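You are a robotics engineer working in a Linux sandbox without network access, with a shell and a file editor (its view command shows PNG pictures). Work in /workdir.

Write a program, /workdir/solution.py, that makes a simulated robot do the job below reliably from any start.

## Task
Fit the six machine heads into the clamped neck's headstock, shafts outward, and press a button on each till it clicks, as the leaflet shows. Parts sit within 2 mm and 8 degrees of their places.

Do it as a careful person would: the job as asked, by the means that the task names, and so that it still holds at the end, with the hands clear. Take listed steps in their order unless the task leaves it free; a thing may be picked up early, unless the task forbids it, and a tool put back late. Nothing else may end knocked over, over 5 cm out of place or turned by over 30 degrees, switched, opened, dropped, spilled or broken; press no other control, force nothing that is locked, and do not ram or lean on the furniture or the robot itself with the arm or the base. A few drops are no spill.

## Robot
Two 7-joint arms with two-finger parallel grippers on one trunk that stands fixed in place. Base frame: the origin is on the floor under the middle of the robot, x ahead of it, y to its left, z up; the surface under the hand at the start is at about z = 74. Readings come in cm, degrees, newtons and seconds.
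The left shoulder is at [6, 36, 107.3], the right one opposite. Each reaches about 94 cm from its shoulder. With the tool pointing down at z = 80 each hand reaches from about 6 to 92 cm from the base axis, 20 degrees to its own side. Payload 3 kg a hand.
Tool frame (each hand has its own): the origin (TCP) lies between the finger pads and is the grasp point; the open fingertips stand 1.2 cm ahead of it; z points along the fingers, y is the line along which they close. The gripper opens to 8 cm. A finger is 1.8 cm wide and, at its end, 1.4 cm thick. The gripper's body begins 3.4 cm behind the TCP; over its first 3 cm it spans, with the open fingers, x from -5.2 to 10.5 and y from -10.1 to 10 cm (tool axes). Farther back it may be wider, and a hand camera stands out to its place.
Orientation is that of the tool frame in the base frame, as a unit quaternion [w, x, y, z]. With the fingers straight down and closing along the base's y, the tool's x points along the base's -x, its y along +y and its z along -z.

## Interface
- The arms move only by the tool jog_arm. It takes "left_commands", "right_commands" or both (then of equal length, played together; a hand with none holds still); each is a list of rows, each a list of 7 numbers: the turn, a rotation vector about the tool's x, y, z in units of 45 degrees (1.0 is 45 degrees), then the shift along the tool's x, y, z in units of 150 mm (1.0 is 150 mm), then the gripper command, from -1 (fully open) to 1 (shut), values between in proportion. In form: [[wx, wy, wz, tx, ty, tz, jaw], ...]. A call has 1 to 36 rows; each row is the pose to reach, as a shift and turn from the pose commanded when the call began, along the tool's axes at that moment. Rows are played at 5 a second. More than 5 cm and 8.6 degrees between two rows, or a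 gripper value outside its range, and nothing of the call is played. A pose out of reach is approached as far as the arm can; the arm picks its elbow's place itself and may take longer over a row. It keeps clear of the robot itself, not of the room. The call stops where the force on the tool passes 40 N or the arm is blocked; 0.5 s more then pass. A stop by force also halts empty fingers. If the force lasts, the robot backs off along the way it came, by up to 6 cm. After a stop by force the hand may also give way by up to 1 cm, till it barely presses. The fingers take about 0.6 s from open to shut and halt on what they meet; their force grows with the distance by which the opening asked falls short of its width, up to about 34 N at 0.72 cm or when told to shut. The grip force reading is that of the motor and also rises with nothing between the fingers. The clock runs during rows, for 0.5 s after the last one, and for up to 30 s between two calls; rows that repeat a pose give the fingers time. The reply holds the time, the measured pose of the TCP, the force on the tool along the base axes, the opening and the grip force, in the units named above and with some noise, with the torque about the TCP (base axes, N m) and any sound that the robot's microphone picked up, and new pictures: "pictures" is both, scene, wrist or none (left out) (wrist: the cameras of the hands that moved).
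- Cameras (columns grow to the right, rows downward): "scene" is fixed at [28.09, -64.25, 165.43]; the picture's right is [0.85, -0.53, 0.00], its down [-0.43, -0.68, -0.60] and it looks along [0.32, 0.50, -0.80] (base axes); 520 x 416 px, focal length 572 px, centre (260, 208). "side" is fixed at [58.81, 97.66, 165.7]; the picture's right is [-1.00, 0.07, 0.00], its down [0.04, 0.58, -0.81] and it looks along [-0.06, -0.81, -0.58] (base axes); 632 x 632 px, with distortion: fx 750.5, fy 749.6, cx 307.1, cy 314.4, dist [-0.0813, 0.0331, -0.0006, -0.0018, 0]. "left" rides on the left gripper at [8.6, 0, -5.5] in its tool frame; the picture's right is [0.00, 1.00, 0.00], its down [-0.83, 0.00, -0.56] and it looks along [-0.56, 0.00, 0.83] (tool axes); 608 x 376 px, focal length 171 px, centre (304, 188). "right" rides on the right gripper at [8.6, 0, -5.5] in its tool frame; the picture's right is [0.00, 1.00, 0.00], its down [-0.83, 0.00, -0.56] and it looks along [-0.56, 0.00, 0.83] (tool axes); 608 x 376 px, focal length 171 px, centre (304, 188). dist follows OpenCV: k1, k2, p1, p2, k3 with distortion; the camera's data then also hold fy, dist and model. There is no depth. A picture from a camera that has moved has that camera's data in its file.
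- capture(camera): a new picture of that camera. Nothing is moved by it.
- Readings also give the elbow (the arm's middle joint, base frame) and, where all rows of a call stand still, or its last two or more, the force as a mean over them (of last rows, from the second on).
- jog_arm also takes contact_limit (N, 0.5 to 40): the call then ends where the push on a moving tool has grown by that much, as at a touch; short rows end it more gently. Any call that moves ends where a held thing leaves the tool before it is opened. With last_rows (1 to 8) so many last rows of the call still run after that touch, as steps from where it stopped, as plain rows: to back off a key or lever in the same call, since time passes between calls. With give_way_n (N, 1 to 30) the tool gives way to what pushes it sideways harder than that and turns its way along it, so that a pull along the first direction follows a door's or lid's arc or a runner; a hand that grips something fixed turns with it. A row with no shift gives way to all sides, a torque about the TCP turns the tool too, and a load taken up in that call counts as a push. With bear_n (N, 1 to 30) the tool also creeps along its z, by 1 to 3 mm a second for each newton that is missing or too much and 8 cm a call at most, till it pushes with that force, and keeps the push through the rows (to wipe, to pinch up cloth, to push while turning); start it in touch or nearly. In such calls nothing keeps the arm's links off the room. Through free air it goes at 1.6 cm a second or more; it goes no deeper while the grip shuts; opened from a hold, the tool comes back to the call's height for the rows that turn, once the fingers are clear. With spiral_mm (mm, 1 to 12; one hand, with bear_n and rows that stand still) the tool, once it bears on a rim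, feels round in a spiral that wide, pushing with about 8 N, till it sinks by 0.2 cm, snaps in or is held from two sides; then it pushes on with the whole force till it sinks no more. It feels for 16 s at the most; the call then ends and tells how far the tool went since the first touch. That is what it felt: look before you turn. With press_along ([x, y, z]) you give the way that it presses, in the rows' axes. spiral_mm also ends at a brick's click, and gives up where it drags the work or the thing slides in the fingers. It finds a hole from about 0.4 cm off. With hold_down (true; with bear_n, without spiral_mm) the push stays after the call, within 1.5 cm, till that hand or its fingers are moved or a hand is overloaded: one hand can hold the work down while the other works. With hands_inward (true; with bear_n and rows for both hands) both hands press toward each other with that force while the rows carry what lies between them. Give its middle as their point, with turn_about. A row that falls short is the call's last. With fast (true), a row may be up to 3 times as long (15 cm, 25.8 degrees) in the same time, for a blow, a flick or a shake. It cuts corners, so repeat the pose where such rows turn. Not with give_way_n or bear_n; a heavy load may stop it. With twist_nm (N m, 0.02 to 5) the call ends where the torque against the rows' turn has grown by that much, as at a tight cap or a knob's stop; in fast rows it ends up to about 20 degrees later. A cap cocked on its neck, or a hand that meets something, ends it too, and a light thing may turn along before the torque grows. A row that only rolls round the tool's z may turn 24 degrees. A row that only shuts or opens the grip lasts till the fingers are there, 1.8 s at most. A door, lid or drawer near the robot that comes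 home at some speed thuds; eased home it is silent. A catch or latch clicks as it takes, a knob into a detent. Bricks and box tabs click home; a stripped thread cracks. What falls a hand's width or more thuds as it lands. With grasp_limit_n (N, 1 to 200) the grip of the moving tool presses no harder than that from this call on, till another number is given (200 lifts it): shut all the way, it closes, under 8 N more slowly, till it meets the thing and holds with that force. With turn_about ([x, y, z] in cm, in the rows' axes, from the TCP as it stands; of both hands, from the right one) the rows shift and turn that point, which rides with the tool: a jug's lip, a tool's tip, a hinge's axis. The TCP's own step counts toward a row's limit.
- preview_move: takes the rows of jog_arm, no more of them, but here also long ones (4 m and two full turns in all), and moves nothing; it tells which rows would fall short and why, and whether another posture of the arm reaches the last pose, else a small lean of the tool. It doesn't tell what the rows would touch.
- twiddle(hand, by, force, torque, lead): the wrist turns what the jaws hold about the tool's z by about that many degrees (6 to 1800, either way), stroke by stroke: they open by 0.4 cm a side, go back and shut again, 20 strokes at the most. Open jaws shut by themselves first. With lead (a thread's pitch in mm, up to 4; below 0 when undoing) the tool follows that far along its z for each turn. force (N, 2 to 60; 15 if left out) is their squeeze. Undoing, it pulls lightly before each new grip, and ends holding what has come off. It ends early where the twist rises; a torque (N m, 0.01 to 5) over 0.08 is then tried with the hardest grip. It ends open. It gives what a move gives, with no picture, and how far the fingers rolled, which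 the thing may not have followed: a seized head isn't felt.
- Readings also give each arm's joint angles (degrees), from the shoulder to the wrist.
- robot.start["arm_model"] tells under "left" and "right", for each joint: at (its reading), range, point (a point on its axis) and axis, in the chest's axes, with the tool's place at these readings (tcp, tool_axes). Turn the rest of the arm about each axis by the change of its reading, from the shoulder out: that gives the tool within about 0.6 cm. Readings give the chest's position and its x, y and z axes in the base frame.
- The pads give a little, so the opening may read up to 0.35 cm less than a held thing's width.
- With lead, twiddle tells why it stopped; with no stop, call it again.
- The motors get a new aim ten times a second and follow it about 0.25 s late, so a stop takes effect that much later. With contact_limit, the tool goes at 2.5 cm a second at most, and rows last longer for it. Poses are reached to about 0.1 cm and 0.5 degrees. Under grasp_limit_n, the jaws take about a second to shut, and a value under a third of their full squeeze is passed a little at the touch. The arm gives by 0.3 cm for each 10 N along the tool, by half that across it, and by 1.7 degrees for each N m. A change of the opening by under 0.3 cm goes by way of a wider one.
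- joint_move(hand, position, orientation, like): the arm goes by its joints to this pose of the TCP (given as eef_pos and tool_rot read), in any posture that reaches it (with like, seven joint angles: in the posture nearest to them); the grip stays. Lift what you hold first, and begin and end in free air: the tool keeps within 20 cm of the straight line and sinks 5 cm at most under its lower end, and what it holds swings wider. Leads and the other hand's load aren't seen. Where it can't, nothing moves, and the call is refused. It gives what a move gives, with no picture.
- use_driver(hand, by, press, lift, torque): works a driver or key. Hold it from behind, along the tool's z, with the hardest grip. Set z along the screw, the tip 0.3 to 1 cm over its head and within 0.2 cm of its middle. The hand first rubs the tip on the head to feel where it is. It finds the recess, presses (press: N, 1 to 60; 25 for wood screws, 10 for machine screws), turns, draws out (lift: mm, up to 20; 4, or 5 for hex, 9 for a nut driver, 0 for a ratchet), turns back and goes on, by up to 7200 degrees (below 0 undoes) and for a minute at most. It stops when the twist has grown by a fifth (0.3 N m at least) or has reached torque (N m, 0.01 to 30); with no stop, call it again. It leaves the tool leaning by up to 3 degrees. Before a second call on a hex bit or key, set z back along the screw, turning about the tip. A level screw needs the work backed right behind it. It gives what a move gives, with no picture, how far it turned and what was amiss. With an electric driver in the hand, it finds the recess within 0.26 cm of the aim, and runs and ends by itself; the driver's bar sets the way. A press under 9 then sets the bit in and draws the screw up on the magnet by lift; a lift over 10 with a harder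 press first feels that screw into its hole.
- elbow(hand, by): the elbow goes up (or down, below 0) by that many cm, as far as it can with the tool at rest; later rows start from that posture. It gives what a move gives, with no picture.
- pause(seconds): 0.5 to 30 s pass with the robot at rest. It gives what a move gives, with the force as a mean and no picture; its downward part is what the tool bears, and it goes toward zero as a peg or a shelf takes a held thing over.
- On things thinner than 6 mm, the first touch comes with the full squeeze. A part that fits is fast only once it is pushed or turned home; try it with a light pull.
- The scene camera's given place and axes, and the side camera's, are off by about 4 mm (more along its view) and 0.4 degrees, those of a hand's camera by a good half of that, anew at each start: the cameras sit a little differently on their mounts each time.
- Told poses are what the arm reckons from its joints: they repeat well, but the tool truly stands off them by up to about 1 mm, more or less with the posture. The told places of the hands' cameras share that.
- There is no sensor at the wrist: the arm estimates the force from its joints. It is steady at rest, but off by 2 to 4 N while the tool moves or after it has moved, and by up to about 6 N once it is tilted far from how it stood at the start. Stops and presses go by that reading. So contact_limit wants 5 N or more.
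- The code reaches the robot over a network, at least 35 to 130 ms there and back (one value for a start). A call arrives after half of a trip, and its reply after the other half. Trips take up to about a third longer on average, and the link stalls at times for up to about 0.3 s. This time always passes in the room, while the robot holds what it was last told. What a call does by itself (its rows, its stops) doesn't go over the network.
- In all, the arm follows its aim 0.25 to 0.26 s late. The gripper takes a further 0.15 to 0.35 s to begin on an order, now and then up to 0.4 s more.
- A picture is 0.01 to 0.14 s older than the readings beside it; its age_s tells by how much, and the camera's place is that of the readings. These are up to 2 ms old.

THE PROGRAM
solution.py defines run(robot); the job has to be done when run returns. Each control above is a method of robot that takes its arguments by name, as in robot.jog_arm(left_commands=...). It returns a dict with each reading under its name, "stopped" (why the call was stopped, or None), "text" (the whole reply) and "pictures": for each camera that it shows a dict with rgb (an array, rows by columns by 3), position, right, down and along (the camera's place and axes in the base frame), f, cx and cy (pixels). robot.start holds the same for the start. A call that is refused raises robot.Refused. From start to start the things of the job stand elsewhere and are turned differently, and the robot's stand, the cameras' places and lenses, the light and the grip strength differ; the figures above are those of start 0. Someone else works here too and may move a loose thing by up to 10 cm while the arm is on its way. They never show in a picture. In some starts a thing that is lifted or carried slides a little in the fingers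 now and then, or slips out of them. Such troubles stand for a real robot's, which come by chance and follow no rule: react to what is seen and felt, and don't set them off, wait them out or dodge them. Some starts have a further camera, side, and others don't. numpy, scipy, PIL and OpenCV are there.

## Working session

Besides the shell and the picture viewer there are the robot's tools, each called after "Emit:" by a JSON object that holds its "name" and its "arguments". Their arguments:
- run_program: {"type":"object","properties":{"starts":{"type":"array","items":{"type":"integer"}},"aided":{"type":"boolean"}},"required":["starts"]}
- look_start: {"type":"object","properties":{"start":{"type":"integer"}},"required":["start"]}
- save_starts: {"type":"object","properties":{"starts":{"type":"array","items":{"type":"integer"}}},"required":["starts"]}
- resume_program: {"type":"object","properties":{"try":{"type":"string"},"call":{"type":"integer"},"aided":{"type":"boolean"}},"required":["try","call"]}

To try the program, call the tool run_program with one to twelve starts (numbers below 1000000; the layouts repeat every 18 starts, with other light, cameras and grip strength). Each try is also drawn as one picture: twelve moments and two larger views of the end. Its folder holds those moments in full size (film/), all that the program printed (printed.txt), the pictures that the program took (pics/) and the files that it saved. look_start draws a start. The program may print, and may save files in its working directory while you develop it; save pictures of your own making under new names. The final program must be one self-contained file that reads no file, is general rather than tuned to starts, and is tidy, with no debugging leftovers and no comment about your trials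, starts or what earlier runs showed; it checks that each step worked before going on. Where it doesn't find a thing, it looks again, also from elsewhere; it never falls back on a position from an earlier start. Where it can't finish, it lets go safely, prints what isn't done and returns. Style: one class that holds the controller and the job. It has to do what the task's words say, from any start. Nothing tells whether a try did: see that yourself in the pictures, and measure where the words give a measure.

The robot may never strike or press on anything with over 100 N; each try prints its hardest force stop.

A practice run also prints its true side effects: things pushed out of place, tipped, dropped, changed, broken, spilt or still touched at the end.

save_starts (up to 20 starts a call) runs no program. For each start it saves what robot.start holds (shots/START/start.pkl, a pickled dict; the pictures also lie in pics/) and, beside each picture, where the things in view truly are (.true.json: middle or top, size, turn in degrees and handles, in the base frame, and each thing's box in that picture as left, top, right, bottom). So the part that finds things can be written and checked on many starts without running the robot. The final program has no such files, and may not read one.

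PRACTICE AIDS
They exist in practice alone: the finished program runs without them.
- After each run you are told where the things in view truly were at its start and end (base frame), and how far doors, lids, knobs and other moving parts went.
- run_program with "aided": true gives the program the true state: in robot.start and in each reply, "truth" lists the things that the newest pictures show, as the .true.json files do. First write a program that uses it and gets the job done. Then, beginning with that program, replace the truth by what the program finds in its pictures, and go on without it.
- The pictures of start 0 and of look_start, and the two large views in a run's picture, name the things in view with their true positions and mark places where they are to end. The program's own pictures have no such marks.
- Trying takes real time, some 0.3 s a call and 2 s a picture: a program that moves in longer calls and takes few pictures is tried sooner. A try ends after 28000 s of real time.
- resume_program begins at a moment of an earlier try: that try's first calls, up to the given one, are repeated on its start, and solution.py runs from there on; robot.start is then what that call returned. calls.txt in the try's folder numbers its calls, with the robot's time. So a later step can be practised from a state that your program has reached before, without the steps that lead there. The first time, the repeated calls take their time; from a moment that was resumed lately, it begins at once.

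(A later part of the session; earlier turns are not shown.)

View /workdir/view/a.png

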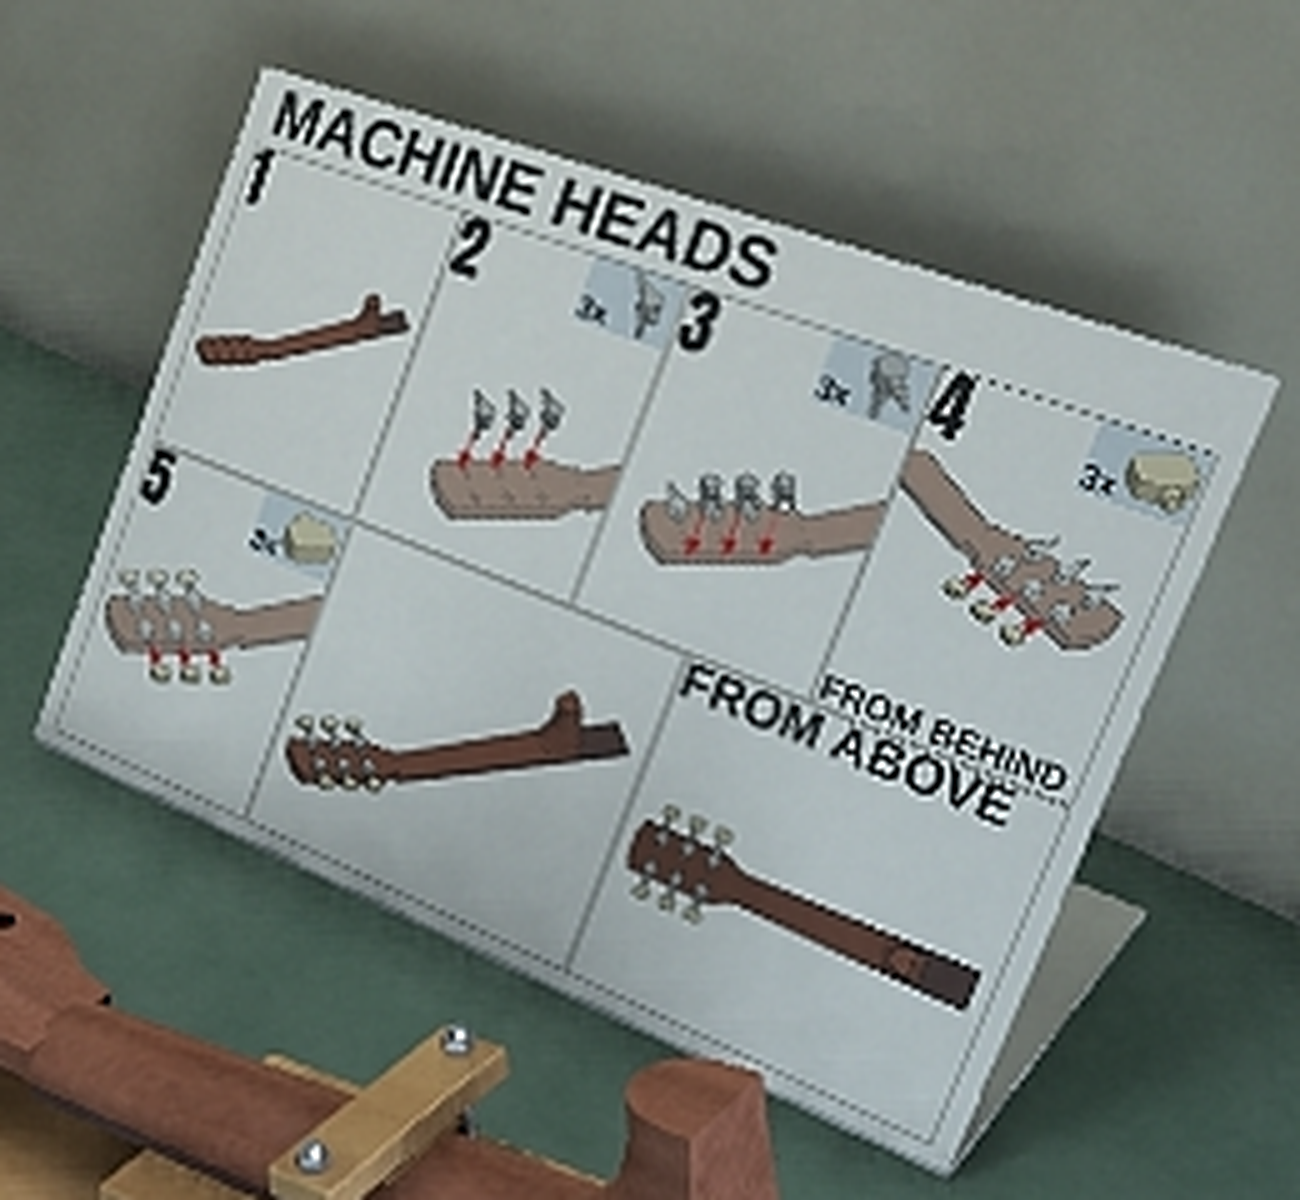

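View /workdir/view/b.png

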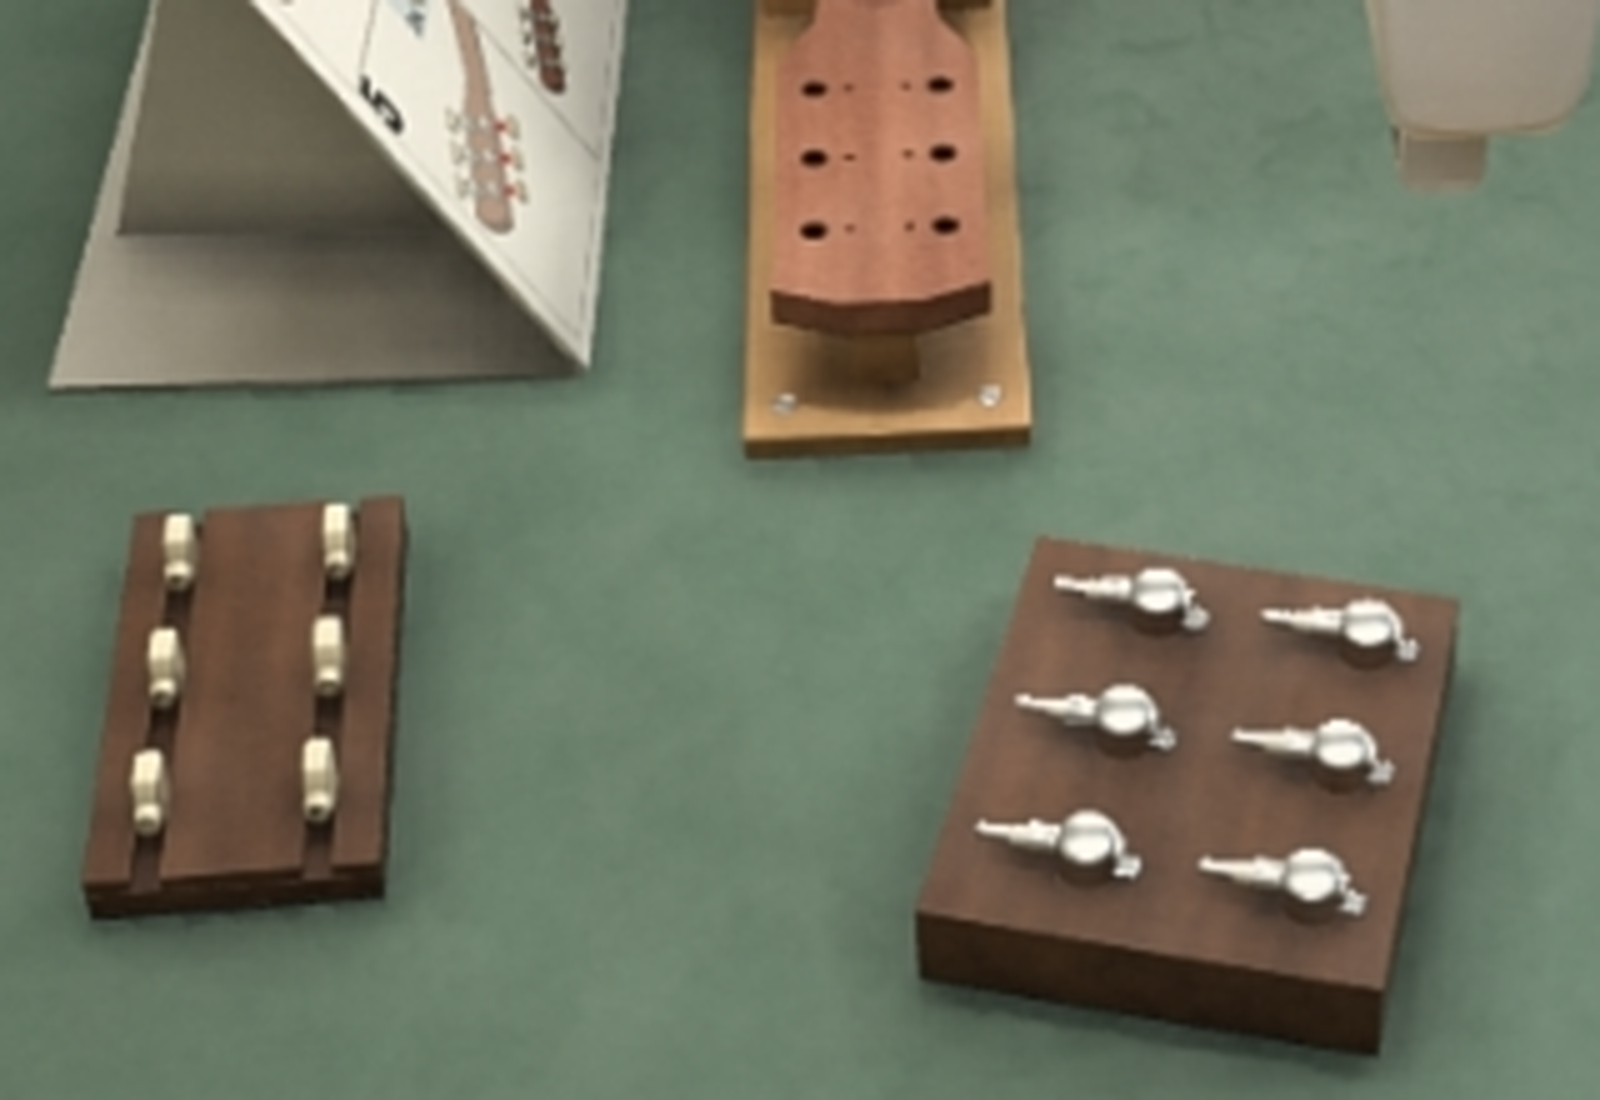

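```bash
cd /workdir; mkdir -p dev; cat > dev/base.py <<'EOF'
import numpy as np, pickle, json
from scipy.spatial.transform import Rotation as Rot, Slerp
def q2R(q): return Rot.from_quat([q[1],q[2],q[3],q[0]]).as_matrix()
def R2q(R):
    q=Rot.from_matrix(R).as_quat(); return [float(q[3]),float(q[0]),float(q[1]),float(q[2])]
def Rz(a): return Rot.from_euler('z',a,degrees=True).as_matrix()
def Ry(a): return Rot.from_euler('y',a,degrees=True).as_matrix()
def Rx(a): return Rot.from_euler('x',a,degrees=True).as_matrix()
DOWN=np.diag([-1.,1,-1])
class Ctl:
    def __init__(s,robot):
        s.r=robot; s.last=robot.start; s.cmd={}; s.jaw={}
        for h in('left','right'):
            s.cmd[h]=s.pose(h); s.jaw[h]=1-s.last[h+'_opening']/4
        s.n=0; s.log=[]
    def pose(s,h): return np.array(s.last[h+'_eef_pos'],float),q2R(s.last[h+'_tool_rot'])
    def rows(s,h,p,R,jaw,step=4.0,astep=7.5,hold=0):
        p0,R0=s.cmd[h]
        d=R0.T@(np.array(p)-p0); w=Rot.from_matrix(R0.T@R).as_rotvec(degrees=True)
        n=max(1,int(np.ceil(max(np.linalg.norm(d)/step,np.linalg.norm(w)/astep))))
        rows=[[*(w*k/n/45),*(d*k/n/15),jaw] for k in range(1,n+1)]
        rows+= [rows[-1]]*hold
        return [[float(x) for x in r] for r in rows]
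    def move(s,h,p=None,R=None,jaw=None,step=4.0,astep=7.5,hold=0,**kw):
        if p is None:p=s.cmd[h][0]
        if R is None:R=s.cmd[h][1]
        if jaw is None: jaw=s.jaw[h]
        s.jaw[h]=jaw
        rows=s.rows(h,p,R,jaw,step,astep,hold)
        s.last=s.r.jog_arm(**{h+'_commands':rows},**kw)
        s.cmd[h]=(np.array(p,float),R)
        if s.last['stopped']:
            s.cmd[h]=s.pose(h)
        pp,RR=s.pose(h)
        print(h,'->',np.round(p,2),'got',pp,'dR',Rot.from_matrix(R.T@RR).as_rotvec(degrees=True).round(2),'F',s.last[h+'_force'],'op',s.last[h+'_opening'],'stop',s.last['stopped'],'q',s.last[h+'_joint angles'])
        return s.last
    def snap(s,cam,name):
        r=s.r.capture(camera=cam)
        p=dict(r['pictures'][cam]); p['truth']=r.get('truth'); 
        for h in('left','right'):
            p[h+'_pos']=s.last[h+'_eef_pos']; p[h+'_rot']=s.last[h+'_tool_rot']
        pickle.dump(p,open(f'{name}.pkl','wb'))
        return p
    def look(s,h,target,dist,R):
        along=R@np.array([-0.5635,0,0.8261]); cam=np.array(target)-dist*along
        return s.move(h,cam-R@np.array([8.6,0,-5.5]),R,hold=2)
EOF
cat dev/base.py > solution.py; cat >> solution.py <<'EOF'
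def run(robot):
    c=Ctl(robot)
    print(robot.start.get('truth'))
    # leaflet with the right hand
    R=Ry(-25)@DOWN
    c.look('right',[80.5,-23.8,87.3],27,R); c.snap('right','leaf0')
    print(c.last['text'])
    c.look('right',[80.5,-16,88.3],22,R); c.snap('right','leaf1')
    c.look('right',[80.5,-32,88.3],22,R); c.snap('right','leaf2')
    c.move('right',[50,-36,115],DOWN)
    c.move('left',[55,15,100],DOWN); c.snap('left','a0')
    c.move('left',[51,19,84],DOWN); c.snap('left','a1')
    c.move('left',[47.9,19.9,81],Rz(-16)@DOWN); c.snap('left','a2')
    c.move('left',[47.9,19.9,83],Rz(74)@DOWN); c.snap('left','a3')
    c.move('left',[47.9,19.9,81],Rz(74)@DOWN); c.snap('left','a4')
    c.move('left',[60,15,95],DOWN)
    c.move('left',[78.7,12.8,82],DOWN); c.snap('left','b0')
    c.move('left',[78.7,12.8,82],Rz(-88)@DOWN); c.snap('left','b1')
    c.move('left',[64,8,95],Rz(-88)@DOWN); c.snap('left','h0')
    c.move('left',[64,-4,90],Rz(-88)@DOWN); c.snap('left','h1')
    c.move('left',[64,-4,90],DOWN); c.snap('left','h2')
    c.snap('scene','s'); c.snap('side','sd')
EOF
```

```text
(no output)
```

Emit:
{"name": "run_program", "arguments": {"starts": [0], "aided": true}}

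```text
start 0: the program ran to its end; ended at 31 s after 30 calls; force stops 0; side effects: none; picture: runs/002_start0/film.png
truly, at the start (base frame, cm): machine head middle [49.3, 24.9, 76.6], turned -106.0 degrees; machine head middle [47.9, 19.9, 76.6], turned -106.0 degrees; machine head middle [46.5, 14.9, 76.6], turned -106.0 degrees; machine head middle [55.8, 23.1, 76.6], turned -106.0 degrees; machine head middle [54.4, 18.1, 76.6], turned -106.0 degrees; machine head middle [53.0, 13.1, 76.6], turned -106.0 degrees; tuning button middle [78.5, 18.0, 76.3], turned -88.0 degrees; tuning button middle [78.7, 12.8, 76.3], turned -88.0 degrees; tuning button middle [78.9, 7.6, 76.3], turned -88.0 degrees; tuning button middle [83.7, 18.2, 76.3], turned -88.0 degrees; tuning button middle [83.9, 13.0, 76.3], turned -88.0 degrees; tuning button middle [84.1, 7.8, 76.3], turned -88.0 degrees; leaflet middle [80.5, -23.8, 87.3], turned -91.0 degrees; drilled walnut block middle [51.2, 19.0, 75.6], turned -106.0 degrees
truly, at the end (base frame, cm): machine head middle [49.3, 24.9, 76.6], turned -106.0 degrees; machine head middle [47.9, 19.9, 76.6], turned -106.0 degrees; machine head middle [46.5, 14.9, 76.6], turned -106.0 degrees; machine head middle [55.8, 23.1, 76.6], turned -106.0 degrees; machine head middle [54.4, 18.1, 76.6], turned -106.0 degrees; machine head middle [53.0, 13.1, 76.6], turned -106.0 degrees; tuning button middle [78.5, 18.0, 76.3], turned -88.0 degrees; tuning button middle [78.7, 12.8, 76.3], turned -88.0 degrees; tuning button middle [78.9, 7.6, 76.3], turned -88.0 degrees; tuning button middle [83.7, 18.2, 76.3], turned -88.0 degrees; tuning button middle [83.9, 13.0, 76.3], turned -88.0 degrees; tuning button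 middle [84.1, 7.8, 76.3], turned -88.0 degrees; leaflet middle [80.5, -23.8, 87.3], turned -91.0 degrees; grooved walnut block middle [81.3, 12.9, 74.9], turned -88.0 degrees; drilled walnut block middle [51.2, 19.0, 75.6], turned -106.0 degrees
21, 1.53]
right_wrist_torque: [0.13, 0.09, -0.01]
right_opening: 8.0
right_finger_force: 0.1
right_joint angles: [10.8, 10.0, 0.3, 126.0, -14.4, 20.2, 23.6]
right_elbow: [19.3, -33.39, 137.0]
right joints allow a turn about the tool's z of: [100.0, -260.0]
chest position: [0.01, -0.0, 107.3]
chest axes: [[1.0, 0.0, 0.0], [0.0, 1.0, 0.0], [0.0, 0.0, 1.0]]
right -> [ 71.7  -16.    98.18] got [ 71.64 -15.89  98.18] dR [-0.09 -0.07  0.14] F [1.7, -2.5, -0.3] op 8.0 stop None q [16.8, 20.5, 0.3, 112.7, -18.0, 23.9, 32.2]
right -> [ 71.7  -32.    98.18] got [ 71.64 -31.98  98.17] dR [-0.22 -0.07  0.05] F [1.5, -1.3, -0.8] op 8.0 stop None q [0.0, 16.0, 3.4, 120.5, -6.6, 18.6, 8.9]
right -> [ 50 -36 115] got [ 49.98 -35.99 115.  ] dR [-0.11 -0.46  0.  ] F [0.8, 0.6, -0.3] op 8.0 stop None q [-2.9, -21.9, 2.5, 129.9, 1.1, 71.4, -0.9]
left -> [ 55  15 100] got [ 55.01  15.07 100.05] dR [ 0.   -0.11  0.  ] F [0.0, -0.2, -0.6] op 8.0 stop None q [8.8, 2.2, 14.4, 127.0, -0.8, 50.7, 23.8]
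left -> [51 19 84] got [50.97 19.03 83.97] dR [ 0.   -0.11  0.  ] F [-0.2, -0.7, 0.9] op 8.0 stop None q [8.4, 14.2, 11.3, 141.2, -6.6, 24.9, 25.5]
left -> [47.9 19.9 81. ] got [47.88 19.89 81.02] dR [-0.13 -0.1   0.44] F [-0.1, -1.0, 0.7] op 8.0 stop None q [6.5, 15.7, 12.6, 146.5, -11.0, 18.4, 12.7]
left -> [47.9 19.9 83. ] got [47.91 19.9  83.02] dR [-0.02 -0.16  0.1 ] F [-0.4, -1.0, 0.3] op 8.0 stop None q [23.5, 11.8, -2.3, 147.1, 1.1, 21.2, 94.2]
left -> [47.9 19.9 81. ] got [47.94 19.92 81.06] dR [ 0.07 -0.09  0.01] F [-0.8, -0.9, 1.4] op 8.0 stop None q [23.4, 15.2, -2.1, 146.5, 1.5, 18.2, 94.0]
left -> [60 15 95] got [60.   15.02 95.  ] dR [0.   0.11 0.  ] F [0.2, 0.1, 1.1] op 8.0 stop None q [13.6, 13.9, 7.9, 119.4, -2.6, 46.9, 23.0]
left -> [78.7 12.8 82. ] got [78.65 12.79 82.01] dR [ 0.    0.34 -0.23] F [0.2, -1.1, 0.2] op 8.0 stop None q [14.4, 57.7, 5.0, 66.2, -5.0, 56.6, 20.1]
left -> [78.7 12.8 82. ] got [78.69 12.81 81.96] dR [-0.01  0.32  0.22] F [-0.1, -0.2, -0.2] op 8.0 stop None q [5.5, 59.3, 19.0, 66.0, -19.7, 57.7, -61.8]
left -> [64  8 95] got [63.98  7.97 94.98] dR [-0.09  0.24  0.06] F [-1.1, -0.6, 0.9] op 8.0 stop None q [2.5, 26.2, 26.0, 104.0, -14.3, 53.1, -53.1]
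left -> [64 -4 90] got [64.02 -3.95 89.93] dR [-0.01  0.32 -0.11] F [-0.3, 0.0, 0.0] op 8.0 stop None q [15.3, 41.0, 24.2, 88.0, -19.4, 55.5, -42.5]
left -> [64 -4 90] got [64.   -4.02 90.04] dR [ 0.23  0.   -0.11] F [-0.2, -0.9, 0.0] op 8.0 stop None q [26.3, 38.5, 10.2, 88.7, -7.7, 53.4, 39.0]
```

```bash
cd /workdir; ls runs/002_start0 runs/002_start0/*/; cat runs/002_start0/calls.txt | head; head -c 3000 runs/002_start0/printed.txt | tail -c 1200; cat > dev/mont.py <<'EOF'
import sys,pickle
from PIL import Image, ImageDraw
def load(f):
    if f.endswith('.pkl'): return Image.fromarray(pickle.load(open(f,'rb'))['rgb'])
    return Image.open(f).convert('RGB')
def mont(files,out,cols=2,scale=1.0,crop=None):
    ims=[load(f) for f in files]
    if crop: ims=[i.crop(crop) for i in ims]
    ims=[i.resize((int(i.width*scale),int(i.height*scale)),Image.LANCZOS) for i in ims]
    w=max(i.width for i in ims);h=max(i.height for i in ims)
    W=Image.new('RGB',(w*cols,h*((len(ims)+cols-1)//cols)))
    for k,i in enumerate(ims):
        ImageDraw.Draw(i).text((3,3),files[k].split('/')[-1],fill=(255,255,0))
        W.paste(i,((k%cols)*w,(k//cols)*h))
    W.save(out)
if __name__=='__main__':
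    out,cols,scale,crop=sys.argv[1],int(sys.argv[2]),float(sys.argv[3]),sys.argv[4]
    mont(sys.argv[5:],out,cols,scale,None if crop=='-' else tuple(map(int,crop.split(','))))
EOF
cd runs/002_start0; python3 ../../dev/mont.py ../../view/a.png 1 3 100,40,520,300 leaf1.pkl leaf2.pkl;  python3 ../../dev/mont.py ../../view/b.png 2 2 100,20,508,300 a1.pkl a2.pkl a3.pkl a4.pkl b0.pkl b1.pkl; python3 ../../dev/mont.py ../../view/c.png 2 1.3 - a0.pkl h0.pkl h1.pkl h2.pkl
```

```text
runs/002_start0:
a0.pkl
a1.pkl
a2.pkl
a3.pkl
a4.pkl
b0.pkl
b1.pkl
calls.txt
film
film.png
h0.pkl
h1.pkl
h2.pkl
leaf0.pkl
leaf1.pkl
leaf2.pkl
pics
printed.txt
s.pkl
sd.pkl
solution.py

runs/002_start0/film/:
00_0s.png
01_5s.png
02_5s.png
03_12s.png
04_18s.png
05_18s.png
06_25s.png
07_25s.png
08_31s.png
09_31s.png
10_31s.png
11_31s.png

runs/002_start0/pics/:
000_left.json
000_left.png
000_right.json
000_right.png
000_scene.json
000_scene.png
000_side.json
000_side.png
002_right.json
002_right.png
004_right.json
004_right.png
007_right.json
007_right.png
010_left.json
010_left.png
013_left.json
013_left.png
015_left.json
015_left.png
017_left.json
017_left.png
020_left.json
020_left.png
023_left.json
023_left.png
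026_left.json
026_left.png
028_left.json
028_left.png
030_left.json
030_left.png
033_left.json
033_left.png
034_scene.json
034_scene.png
035_side.json
035_side.png
1 2.0 s jog_arm
2 2.0 s capture
3 3.6 s jog_arm
4 3.6 s capture
5 5.4 s jog_arm
6 5.4 s capture
7 7.4 s jog_arm
8 10.1 s jog_arm
9 10.1 s capture
10 12.4 s jog_arm
entre': [51.2, 19.0, 75.6], 'size': [16.0, 14.0, 3.2], 'yaw': -106.0, 'tilt': 0, 'foot_top_z': [74.0, 77.2]}]
right -> [ 67.4  -23.8   99.73] got [ 67.4  -23.71  99.71] dR [0.25 0.04 0.06] F [-0.4, 0.3, 2.1] op 8.0 stop None q [10.8, 10.0, 0.3, 126.0, -14.4, 20.2, 23.6]
t: 2.0
left_eef_pos: [48.26, 32.72, 116.67]
left_tool_rot: [0.001, -0.001, 1.0, 0.001]
left_force: [-1.1, -0.7, 0.6]
left_mean force: [-0.93, -0.5, 0.53]
left_wrist_torque: [0.0, -0.08, 0.06]
left_opening: 8.0
left_finger_force: 0.0
left_joint angles: [1.9, -24.7, 2.2, 129.9, 0.8, 74.7, 3.7]
left_elbow: [0.3, 35.91, 139.51]
right_eef_pos: [67.4, -23.71, 99.71]
right_tool_rot: [0.216, 0.001, 0.976, -0.002]
right_force: [-0.4, 0.3, 2.1]
right_mean force: [0.35, 0.21, 1.53]
right_wrist_torque: [0.13, 0.09, -0.01]
right_opening: 8.0
right_finger_force: 0.1
right_joint angles: [10.8, 10.0, 0.3, 126.0, -14.4, 20.2, 23.6]
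right_elbow: [19.3, -33.39, 137.0]
right joints allow a turn about the tool's z of: [100.0, -260.0]
chest position: [0.01, -0.0, 107.3]
chest axes: [[1.0, 0.0, 0.0], [0.0, 1.0, 0.0], [0.0, 0.0, 1.0]]
right -> [ 71.7  -16.    98.18] got [ 71.64 -15.89  98.18] dR [-0.09 -0.07  0.14] F [1.7, -2.5, -0.3] op 8
```

View /workdir/view/a.png

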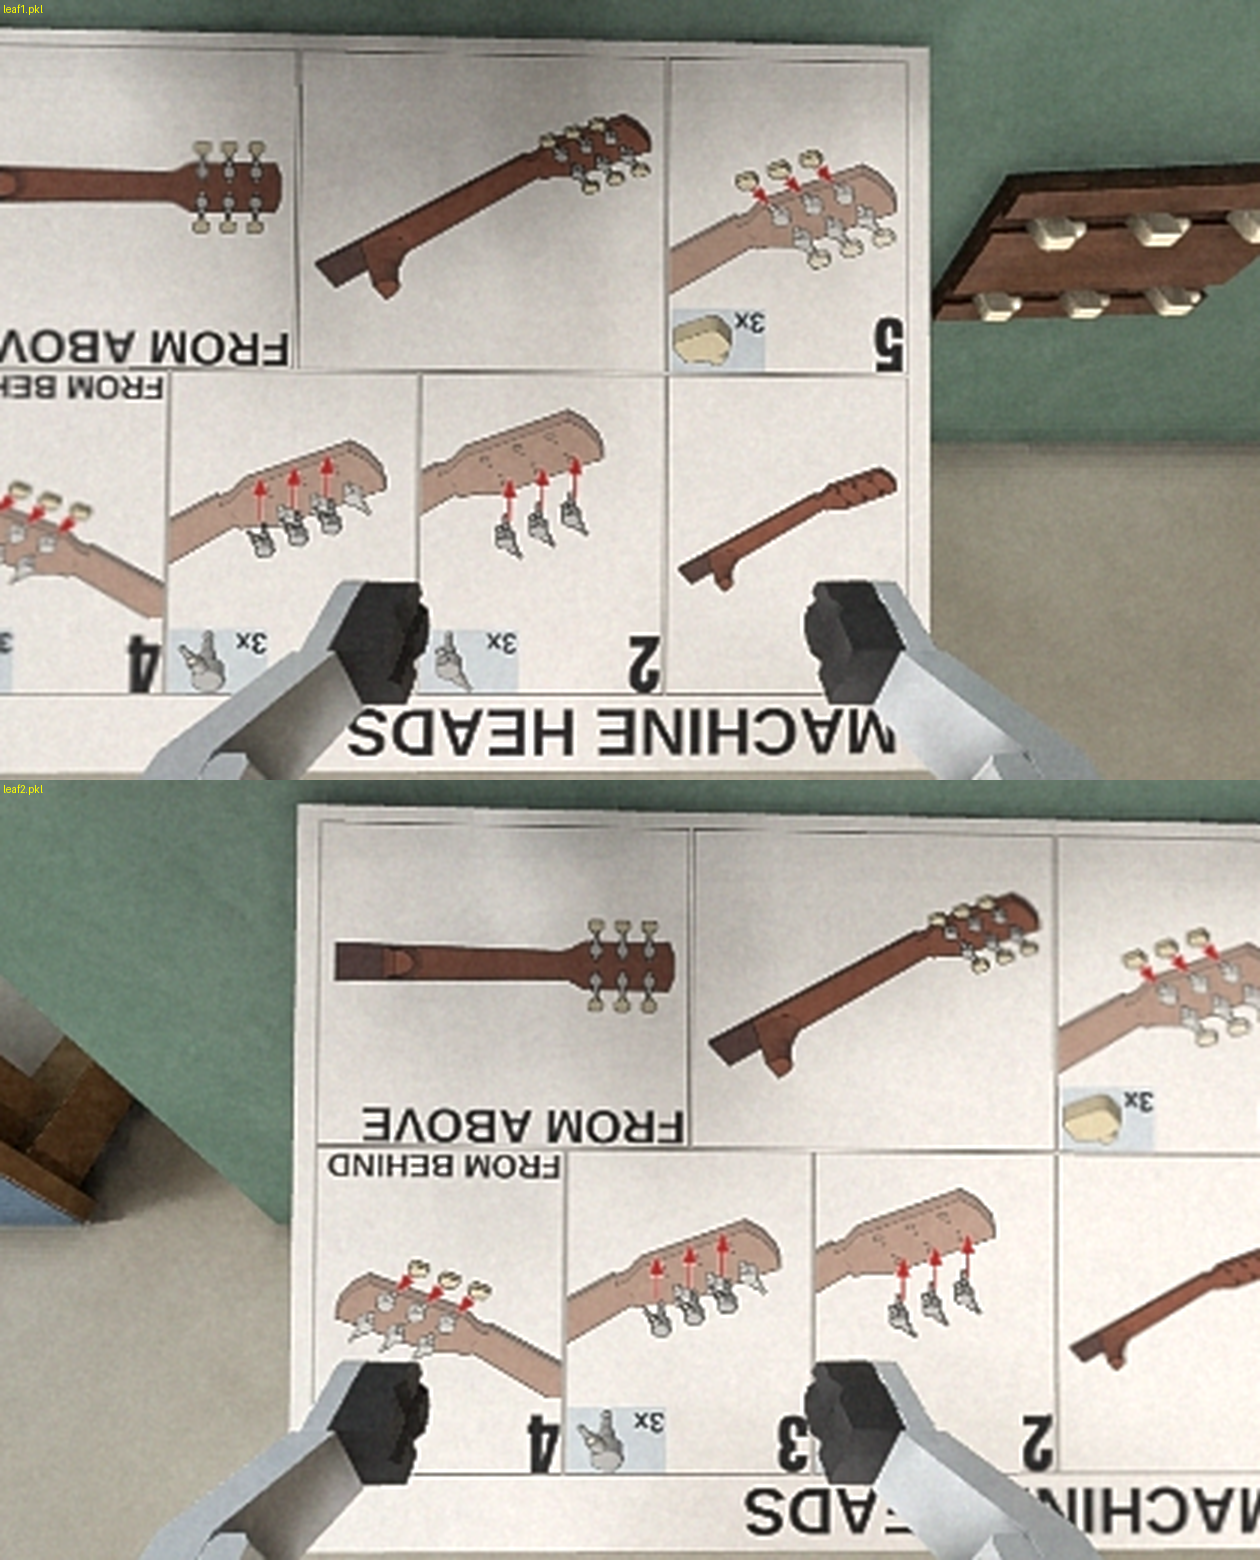

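View /workdir/view/b.png

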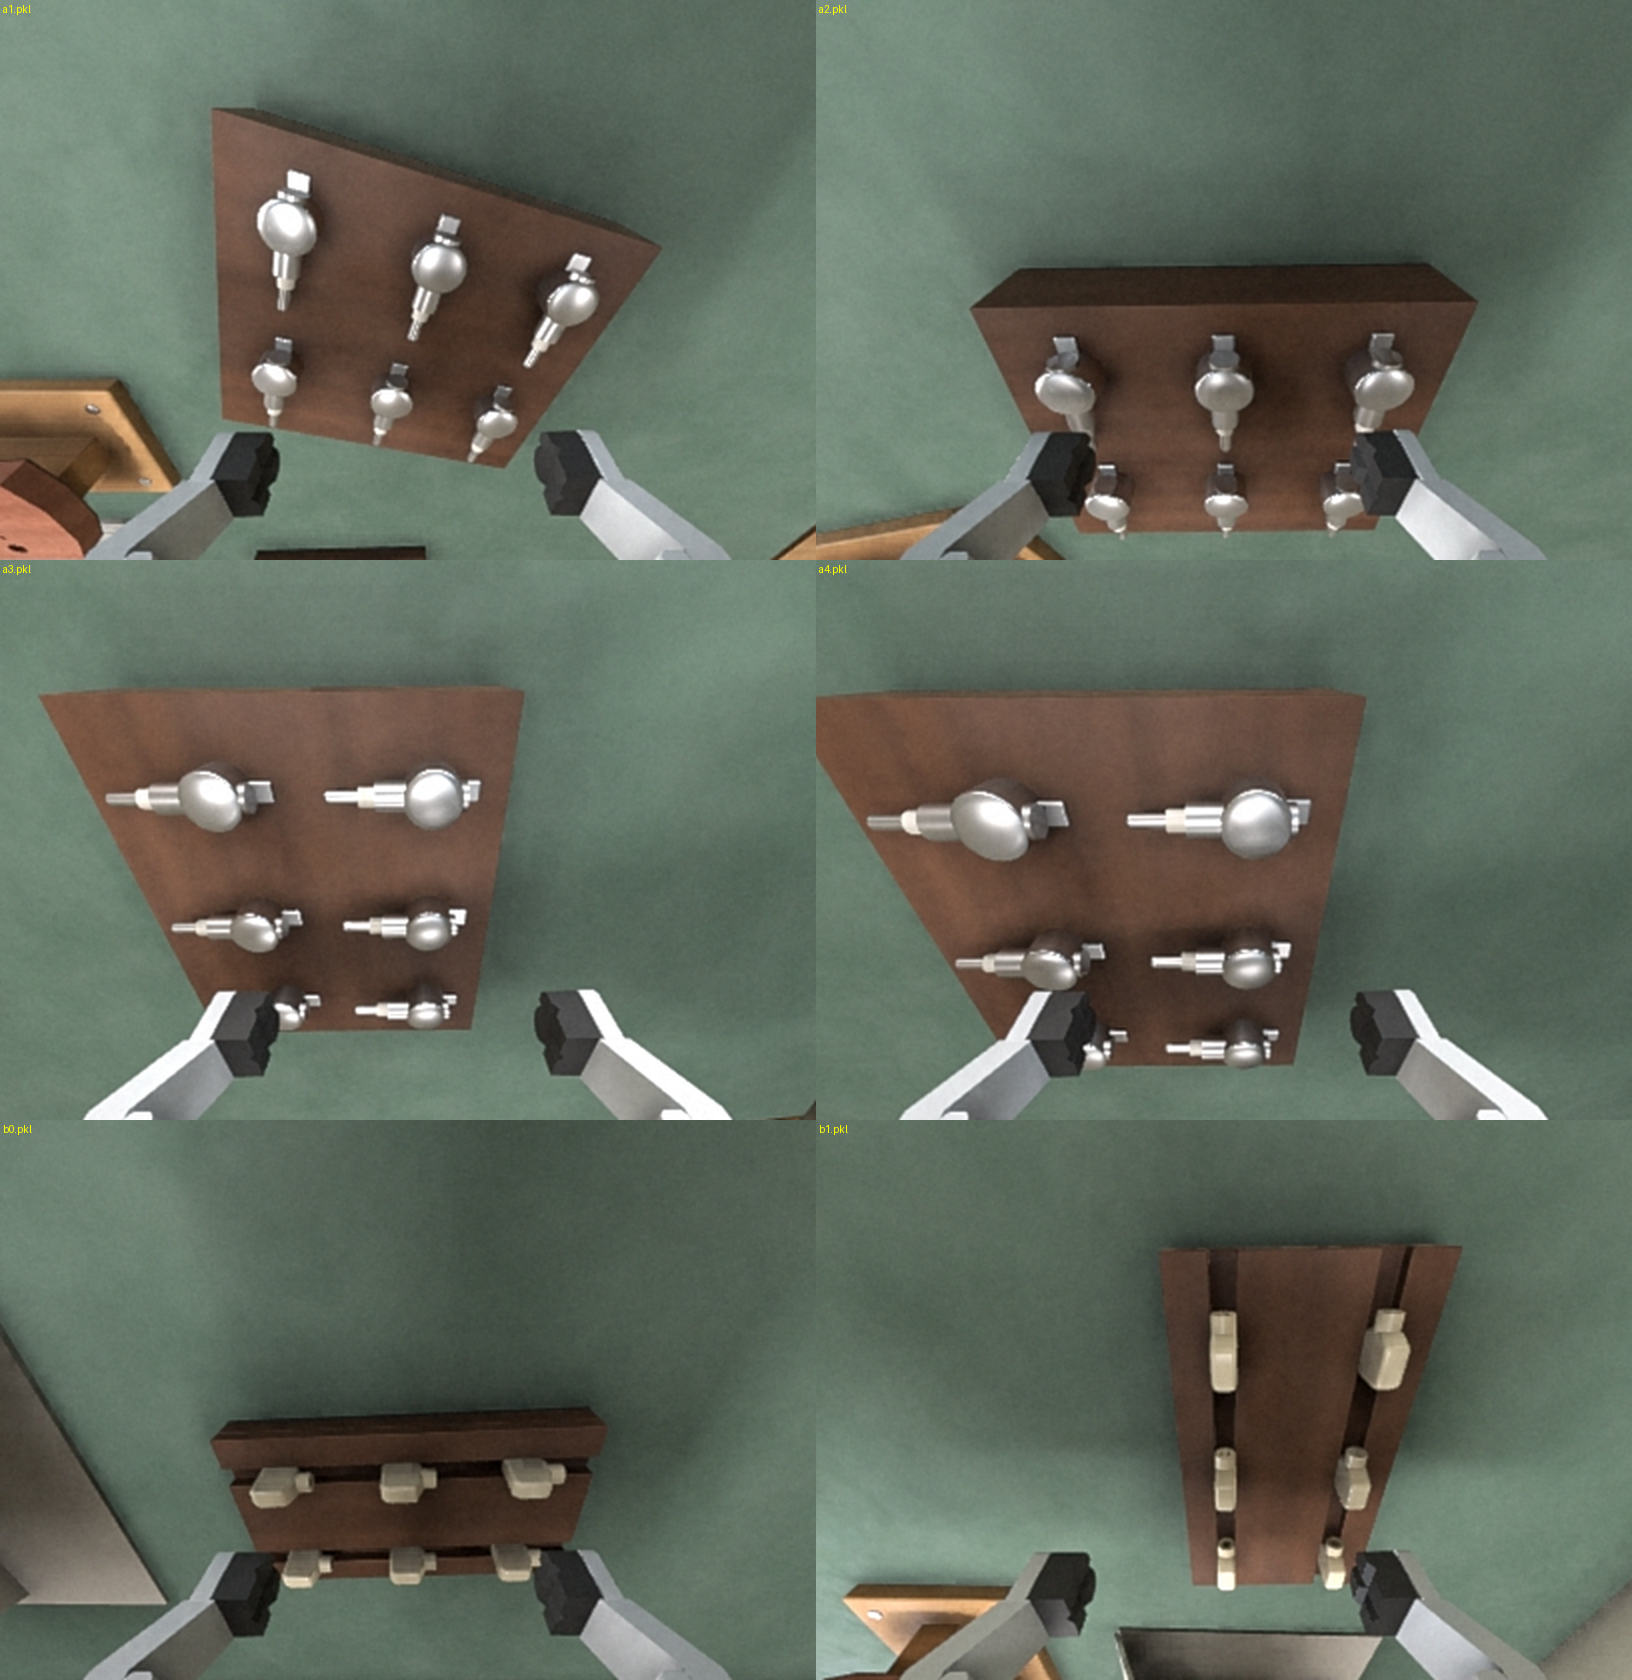

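View /workdir/view/c.png

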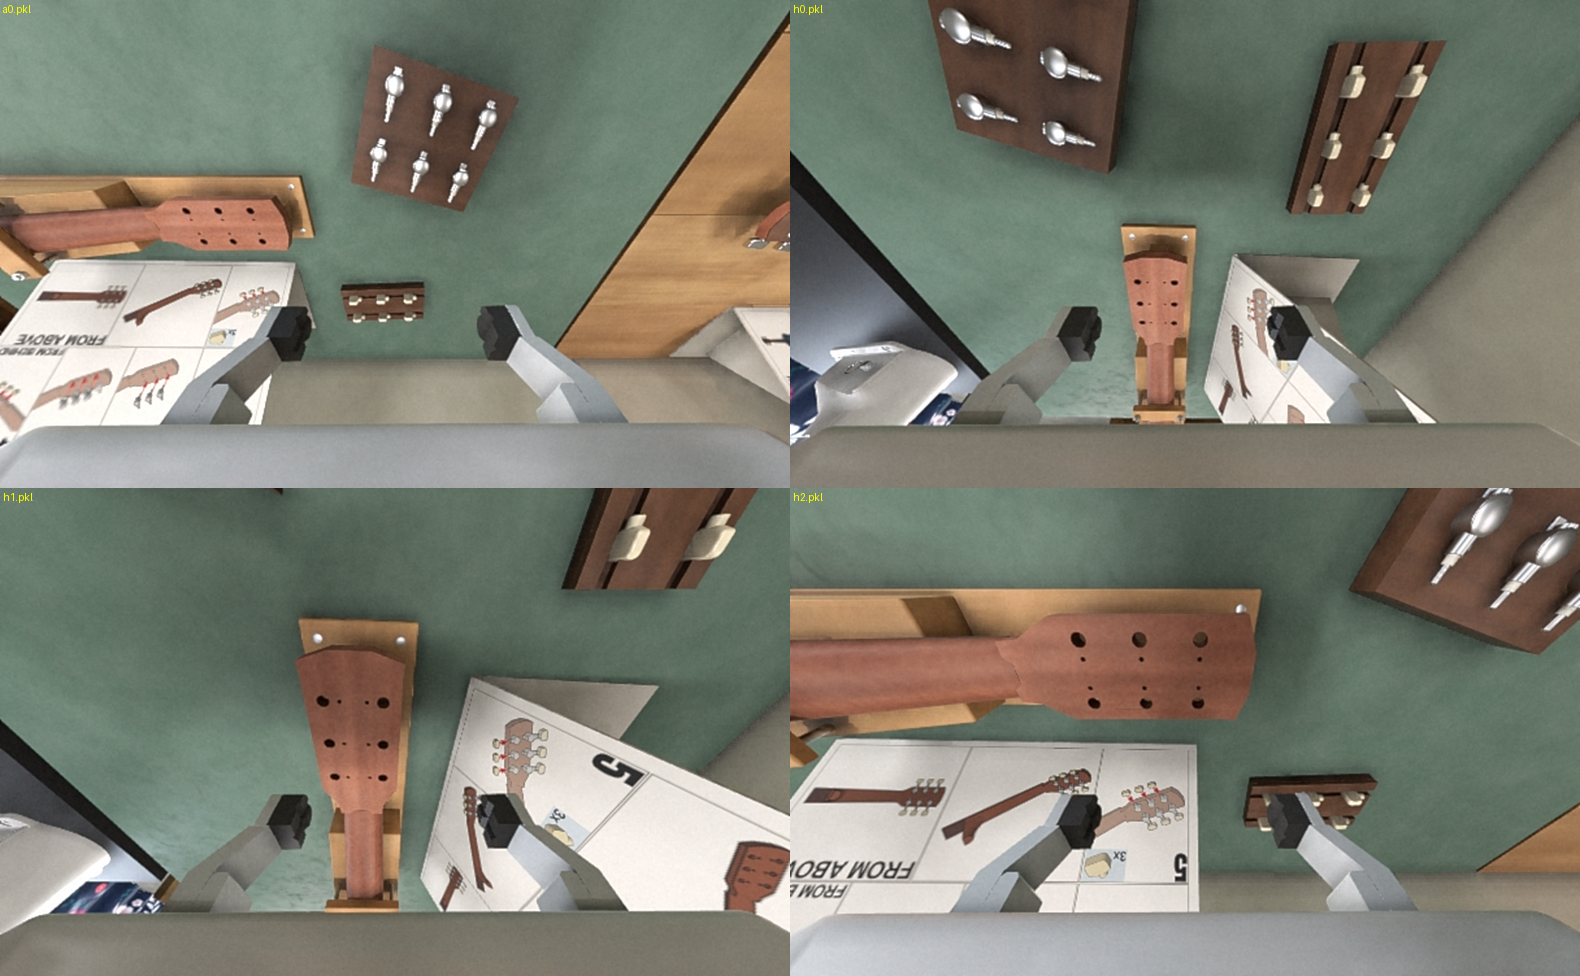

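```bash
cd /workdir; cat > dev/geo.py <<'EOF'
import numpy as np,pickle
def load(f): return pickle.load(open(f,'rb'))
def ray(p,u,v):
    d=p['along']+p['right']*(u-p['cx'])/p['f']+p['down']*(v-p['cy'])/p['f']; return d/np.linalg.norm(d)
def onz(p,u,v,z):
    d=ray(p,u,v); return p['position']+d*(z-p['position'][2])/d[2]
def proj(p,X):
    d=np.asarray(X)-p['position']; z=d@p['along']
    return np.stack([p['cx']+p['f']*(d@p['right'])/z,p['cy']+p['f']*(d@p['down'])/z],-1)
def tri(obs):
    A=np.zeros((3,3));b=np.zeros(3)
    for p,u,v in obs:
        d=ray(p,u,v);M=np.eye(3)-np.outer(d,d);A+=M;b+=M@p['position']
    return np.linalg.solve(A,b)
EOF
cd runs/002_start0; python3 -c "
import sys; sys.path.insert(0,'../../dev')
from geo import *
h1=load('h1.pkl');h2=load('h2.pkl')
s=1.3
A=[(322,701),(329,743),(334,776),(383,702),(383,744),(383,777)]
B=[(1200,639),(1139,639),(1078,639),(1198,703),(1146,703),(1094,703)]
for a,b in zip(A,B):
    print(tri([(h1,a[0]/s,(a[1]-488)/s),(h2,(b[0]-790)/s,(b[1]-488)/s)]).round(2))
print(h2['truth'][:3])
print([t['name'] for t in h2['truth']])
"; cd ../..; cat dev/base.py > solution.py; cat >> solution.py <<'EOF'
def run(robot):
    c=Ctl(robot)
    R=Ry(-25)@DOWN
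    c.move('right',[60,-23,105],R)
    c.look('right',[76.3,-35.5,81.5],15,R); c.snap('right','leaf0')
    c.look('right',[76.3,-21,81.5],15,R); c.snap('right','leaf1')
    c.look('right',[76.3,-9,81.5],15,R); c.snap('right','leaf2')
    c.move('right',[60,-23,105],R)
    c.move('right',[50,-36,115],DOWN)
    # pick a head
    R=Rz(-16)@DOWN
    ax=np.array([np.cos(np.radians(-16)),np.sin(np.radians(-16)),0])
    p=np.array([47.9,19.9,0])-0.85*ax
    c.move('left',p+[0,0,90],R,jaw=0.1)
    c.move('left',p+[0,0,81],R,hold=2); c.snap('left','g0')
    c.move('left',p+[0,0,78.65],R,step=0.5,hold=2,contact_limit=8); c.snap('left','g1')
    c.move('left',jaw=1,hold=3); c.snap('left','g2'); print(c.last['text'])
    c.move('left',p+[0,0,83],step=0.5,hold=2); c.snap('left','g3')
    c.move('left',[45,10,100],DOWN,hold=2); c.snap('left','g4')
    print(c.last['truth'] if 'truth' in c.last else None)
    c.snap('side','sd')
EOF
```

```text
[58.46 -3.07 80.23]
[58.47 -7.01 80.23]
[ 58.45 -10.93  80.27]
[63.07 -3.04 80.16]
[63.08 -7.02 80.17]
[ 63.09 -11.01  80.15]
[{'name': 'machine head', 'centre': [49.3, 24.9, 76.6], 'size': [1.9, 4.0, 5.0], 'yaw': -106.0, 'tilt': 90, 'foot_top_z': [74.6, 78.5]}, {'name': 'machine head', 'centre': [47.9, 19.9, 76.6], 'size': [1.9, 4.0, 5.0], 'yaw': -106.0, 'tilt': 90, 'foot_top_z': [74.6, 78.5]}, {'name': 'machine head', 'centre': [46.5, 14.9, 76.6], 'size': [1.9, 4.0, 5.0], 'yaw': -106.0, 'tilt': 90, 'foot_top_z': [74.6, 78.5]}]
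['machine head', 'machine head', 'machine head', 'machine head', 'machine head', 'machine head', 'tuning button', 'tuning button', 'tuning button', 'tuning button', 'tuning button', 'tuning button', 'leaflet', 'grooved walnut block', 'drilled walnut block']
```

Emit:
{"name": "run_program", "arguments": {"starts": [0], "aided": true}}

```text
start 0: the program ran to its end; ended at 25 s after 21 calls; force stops 0; side effects: mh head1 is still touched; picture: runs/003_start0/film.png
truly, at the start (base frame, cm): machine head middle [49.3, 24.9, 76.6], turned -106.0 degrees; machine head middle [47.9, 19.9, 76.6], turned -106.0 degrees; machine head middle [46.5, 14.9, 76.6], turned -106.0 degrees; machine head middle [55.8, 23.1, 76.6], turned -106.0 degrees; machine head middle [54.4, 18.1, 76.6], turned -106.0 degrees; machine head middle [53.0, 13.1, 76.6], turned -106.0 degrees; tuning button middle [78.5, 18.0, 76.3], turned -88.0 degrees; tuning button middle [78.7, 12.8, 76.3], turned -88.0 degrees; tuning button middle [78.9, 7.6, 76.3], turned -88.0 degrees; tuning button middle [83.7, 18.2, 76.3], turned -88.0 degrees; tuning button middle [83.9, 13.0, 76.3], turned -88.0 degrees; tuning button middle [84.1, 7.8, 76.3], turned -88.0 degrees; leaflet middle [80.5, -23.8, 87.3], turned -91.0 degrees; drilled walnut block middle [51.2, 19.0, 75.6], turned -106.0 degrees
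truly, at the end (base frame, cm): machine head middle [49.3, 24.9, 76.6], turned -106.0 degrees; machine head middle [45.8, 10.1, 97.9], turned -79.0 degrees; machine head middle [46.5, 14.9, 76.6], turned -106.0 degrees; machine head middle [55.8, 23.1, 76.6], turned -106.0 degrees; machine head middle [54.4, 18.1, 76.6], turned -106.0 degrees; machine head middle [53.0, 13.1, 76.6], turned -106.0 degrees; tuning button middle [78.5, 18.0, 76.3], turned -88.0 degrees; tuning button middle [78.7, 12.8, 76.3], turned -88.0 degrees; tuning button middle [78.9, 7.6, 76.3], turned -88.0 degrees; tuning button middle [83.7, 18.2, 76.3], turned -88.0 degrees; tuning button middle [83.9, 13.0, 76.3], turned -88.0 degrees; tuning button middle [84.1, 7.8, 76.3], turned -88.0 degrees; drilled walnut block middle [51.2, 19.0, 75.6], turned -106.0 degrees; grooved walnut block middle [81.3, 12.9, 74.9], turned -88.0 degrees
0.0
right_joint angles: [24.9, -23.1, -21.6, 129.3, -8.5, 72.7, 7.5]
right_elbow: [2.41, -40.99, 139.41]
left joints allow a turn about the tool's z of: [260.0, -160.0]
chest position: [0.0, -0.0, 107.3]
chest axes: [[1.0, 0.0, 0.0], [0.0, 1.0, 0.0], [0.0, 0.0, 1.0]]
left -> [47.08 20.13 83.  ] got [47.11 20.14 82.96] dR [-0.03 -0.23 -0.02] F [0.0, -0.4, -1.0] op 1.76 stop None q [10.1, 11.1, 10.0, 148.6, -5.5, 20.3, 9.0]
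left -> [ 45  10 100] got [ 44.97   9.99 100.01] dR [-0.11 -0.11 -0.23] F [-1.0, -0.3, -0.6] op 1.78 stop None q [16.4, -8.5, 17.2, 139.3, 3.2, 48.8, 31.6]
[{'name': 'machine head', 'centre': [49.3, 24.9, 76.6], 'size': [1.9, 4.0, 5.0], 'yaw': -106.0, 'tilt': 90, 'foot_top_z': [74.6, 78.5]}, {'name': 'machine head', 'centre': [45.8, 10.1, 97.9], 'size': [1.9, 4.0, 5.0], 'yaw': -79.0, 'tilt': 90, 'foot_top_z': [95.9, 99.9]}, {'name': 'machine head', 'centre': [46.5, 14.9, 76.6], 'size': [1.9, 4.0, 5.0], 'yaw': -106.0, 'tilt': 90, 'foot_top_z': [74.6, 78.5]}, {'name': 'machine head', 'centre': [55.8, 23.1, 76.6], 'size': [1.9, 4.0, 5.0], 'yaw': -106.0, 'tilt': 90, 'foot_top_z': [74.6, 78.5]}, {'name': 'machine head', 'centre': [54.4, 18.1, 76.6], 'size': [1.9, 4.0, 5.0], 'yaw': -106.0, 'tilt': 90, 'foot_top_z': [74.6, 78.5]}, {'name': 'machine head', 'centre': [53.0, 13.1, 76.6], 'size': [1.9, 4.0, 5.0], 'yaw': -106.0, 'tilt': 90, 'foot_top_z': [74.6, 78.5]}, {'name': 'tuning button', 'centre': [78.5, 18.0, 76.3], 'size': [2.2, 0.8, 2.2], 'yaw': -88.0, 'tilt': 90, 'foot_top_z': [75.2, 77.4]}, {'name': 'tuning button', 'centre': [78.7, 12.8, 76.3], 'size': [2.2, 0.8, 2.2], 'yaw': -88.0, 'tilt': 90, 'foot_top_z': [75.2, 77.4]}, {'name': 'tuning button', 'centre': [78.9, 7.6, 76.3], 'size': [2.2, 0.8, 2.2], 'yaw': -88.0, 'tilt': 90, 'foot_top_z': [75.2, 77.4]}, {'name': 'tuning button', 'centre': [83.7, 18.2, 76.3], 'size': [2.2, 0.8, 2.2], 'yaw': -88.0, 'tilt': 90, 'foot_top_z': [75.2, 77.4]}, {'name': 'tuning button', 'centre': [83.9, 13.0, 76.3], 'size': [2.2, 0.8, 2.2], 'yaw': -88.0, 'tilt': 90, 'foot_top_z': [75.2, 77.4]}, {'name': 'tuning button', 'centre': [84.1, 7.8, 76.3], 'size': [2.2, 0.8, 2.2], 'yaw': -88.0, 'tilt': 90, 'foot_top_z': [75.2, 77.4]}, {'name': 'drilled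 walnut block', 'centre': [51.2, 19.0, 75.6], 'size': [16.0, 14.0, 3.2], 'yaw': -106.0, 'tilt': 0, 'foot_top_z': [74.0, 77.2]}, {'name': 'grooved walnut block', 'centre': [81.3, 12.9, 74.9], 'size': [16.0, 9.0, 1.8], 'yaw': -88.0, 'tilt': 0, 'foot_top_z': [74.0, 75.8]}]
```

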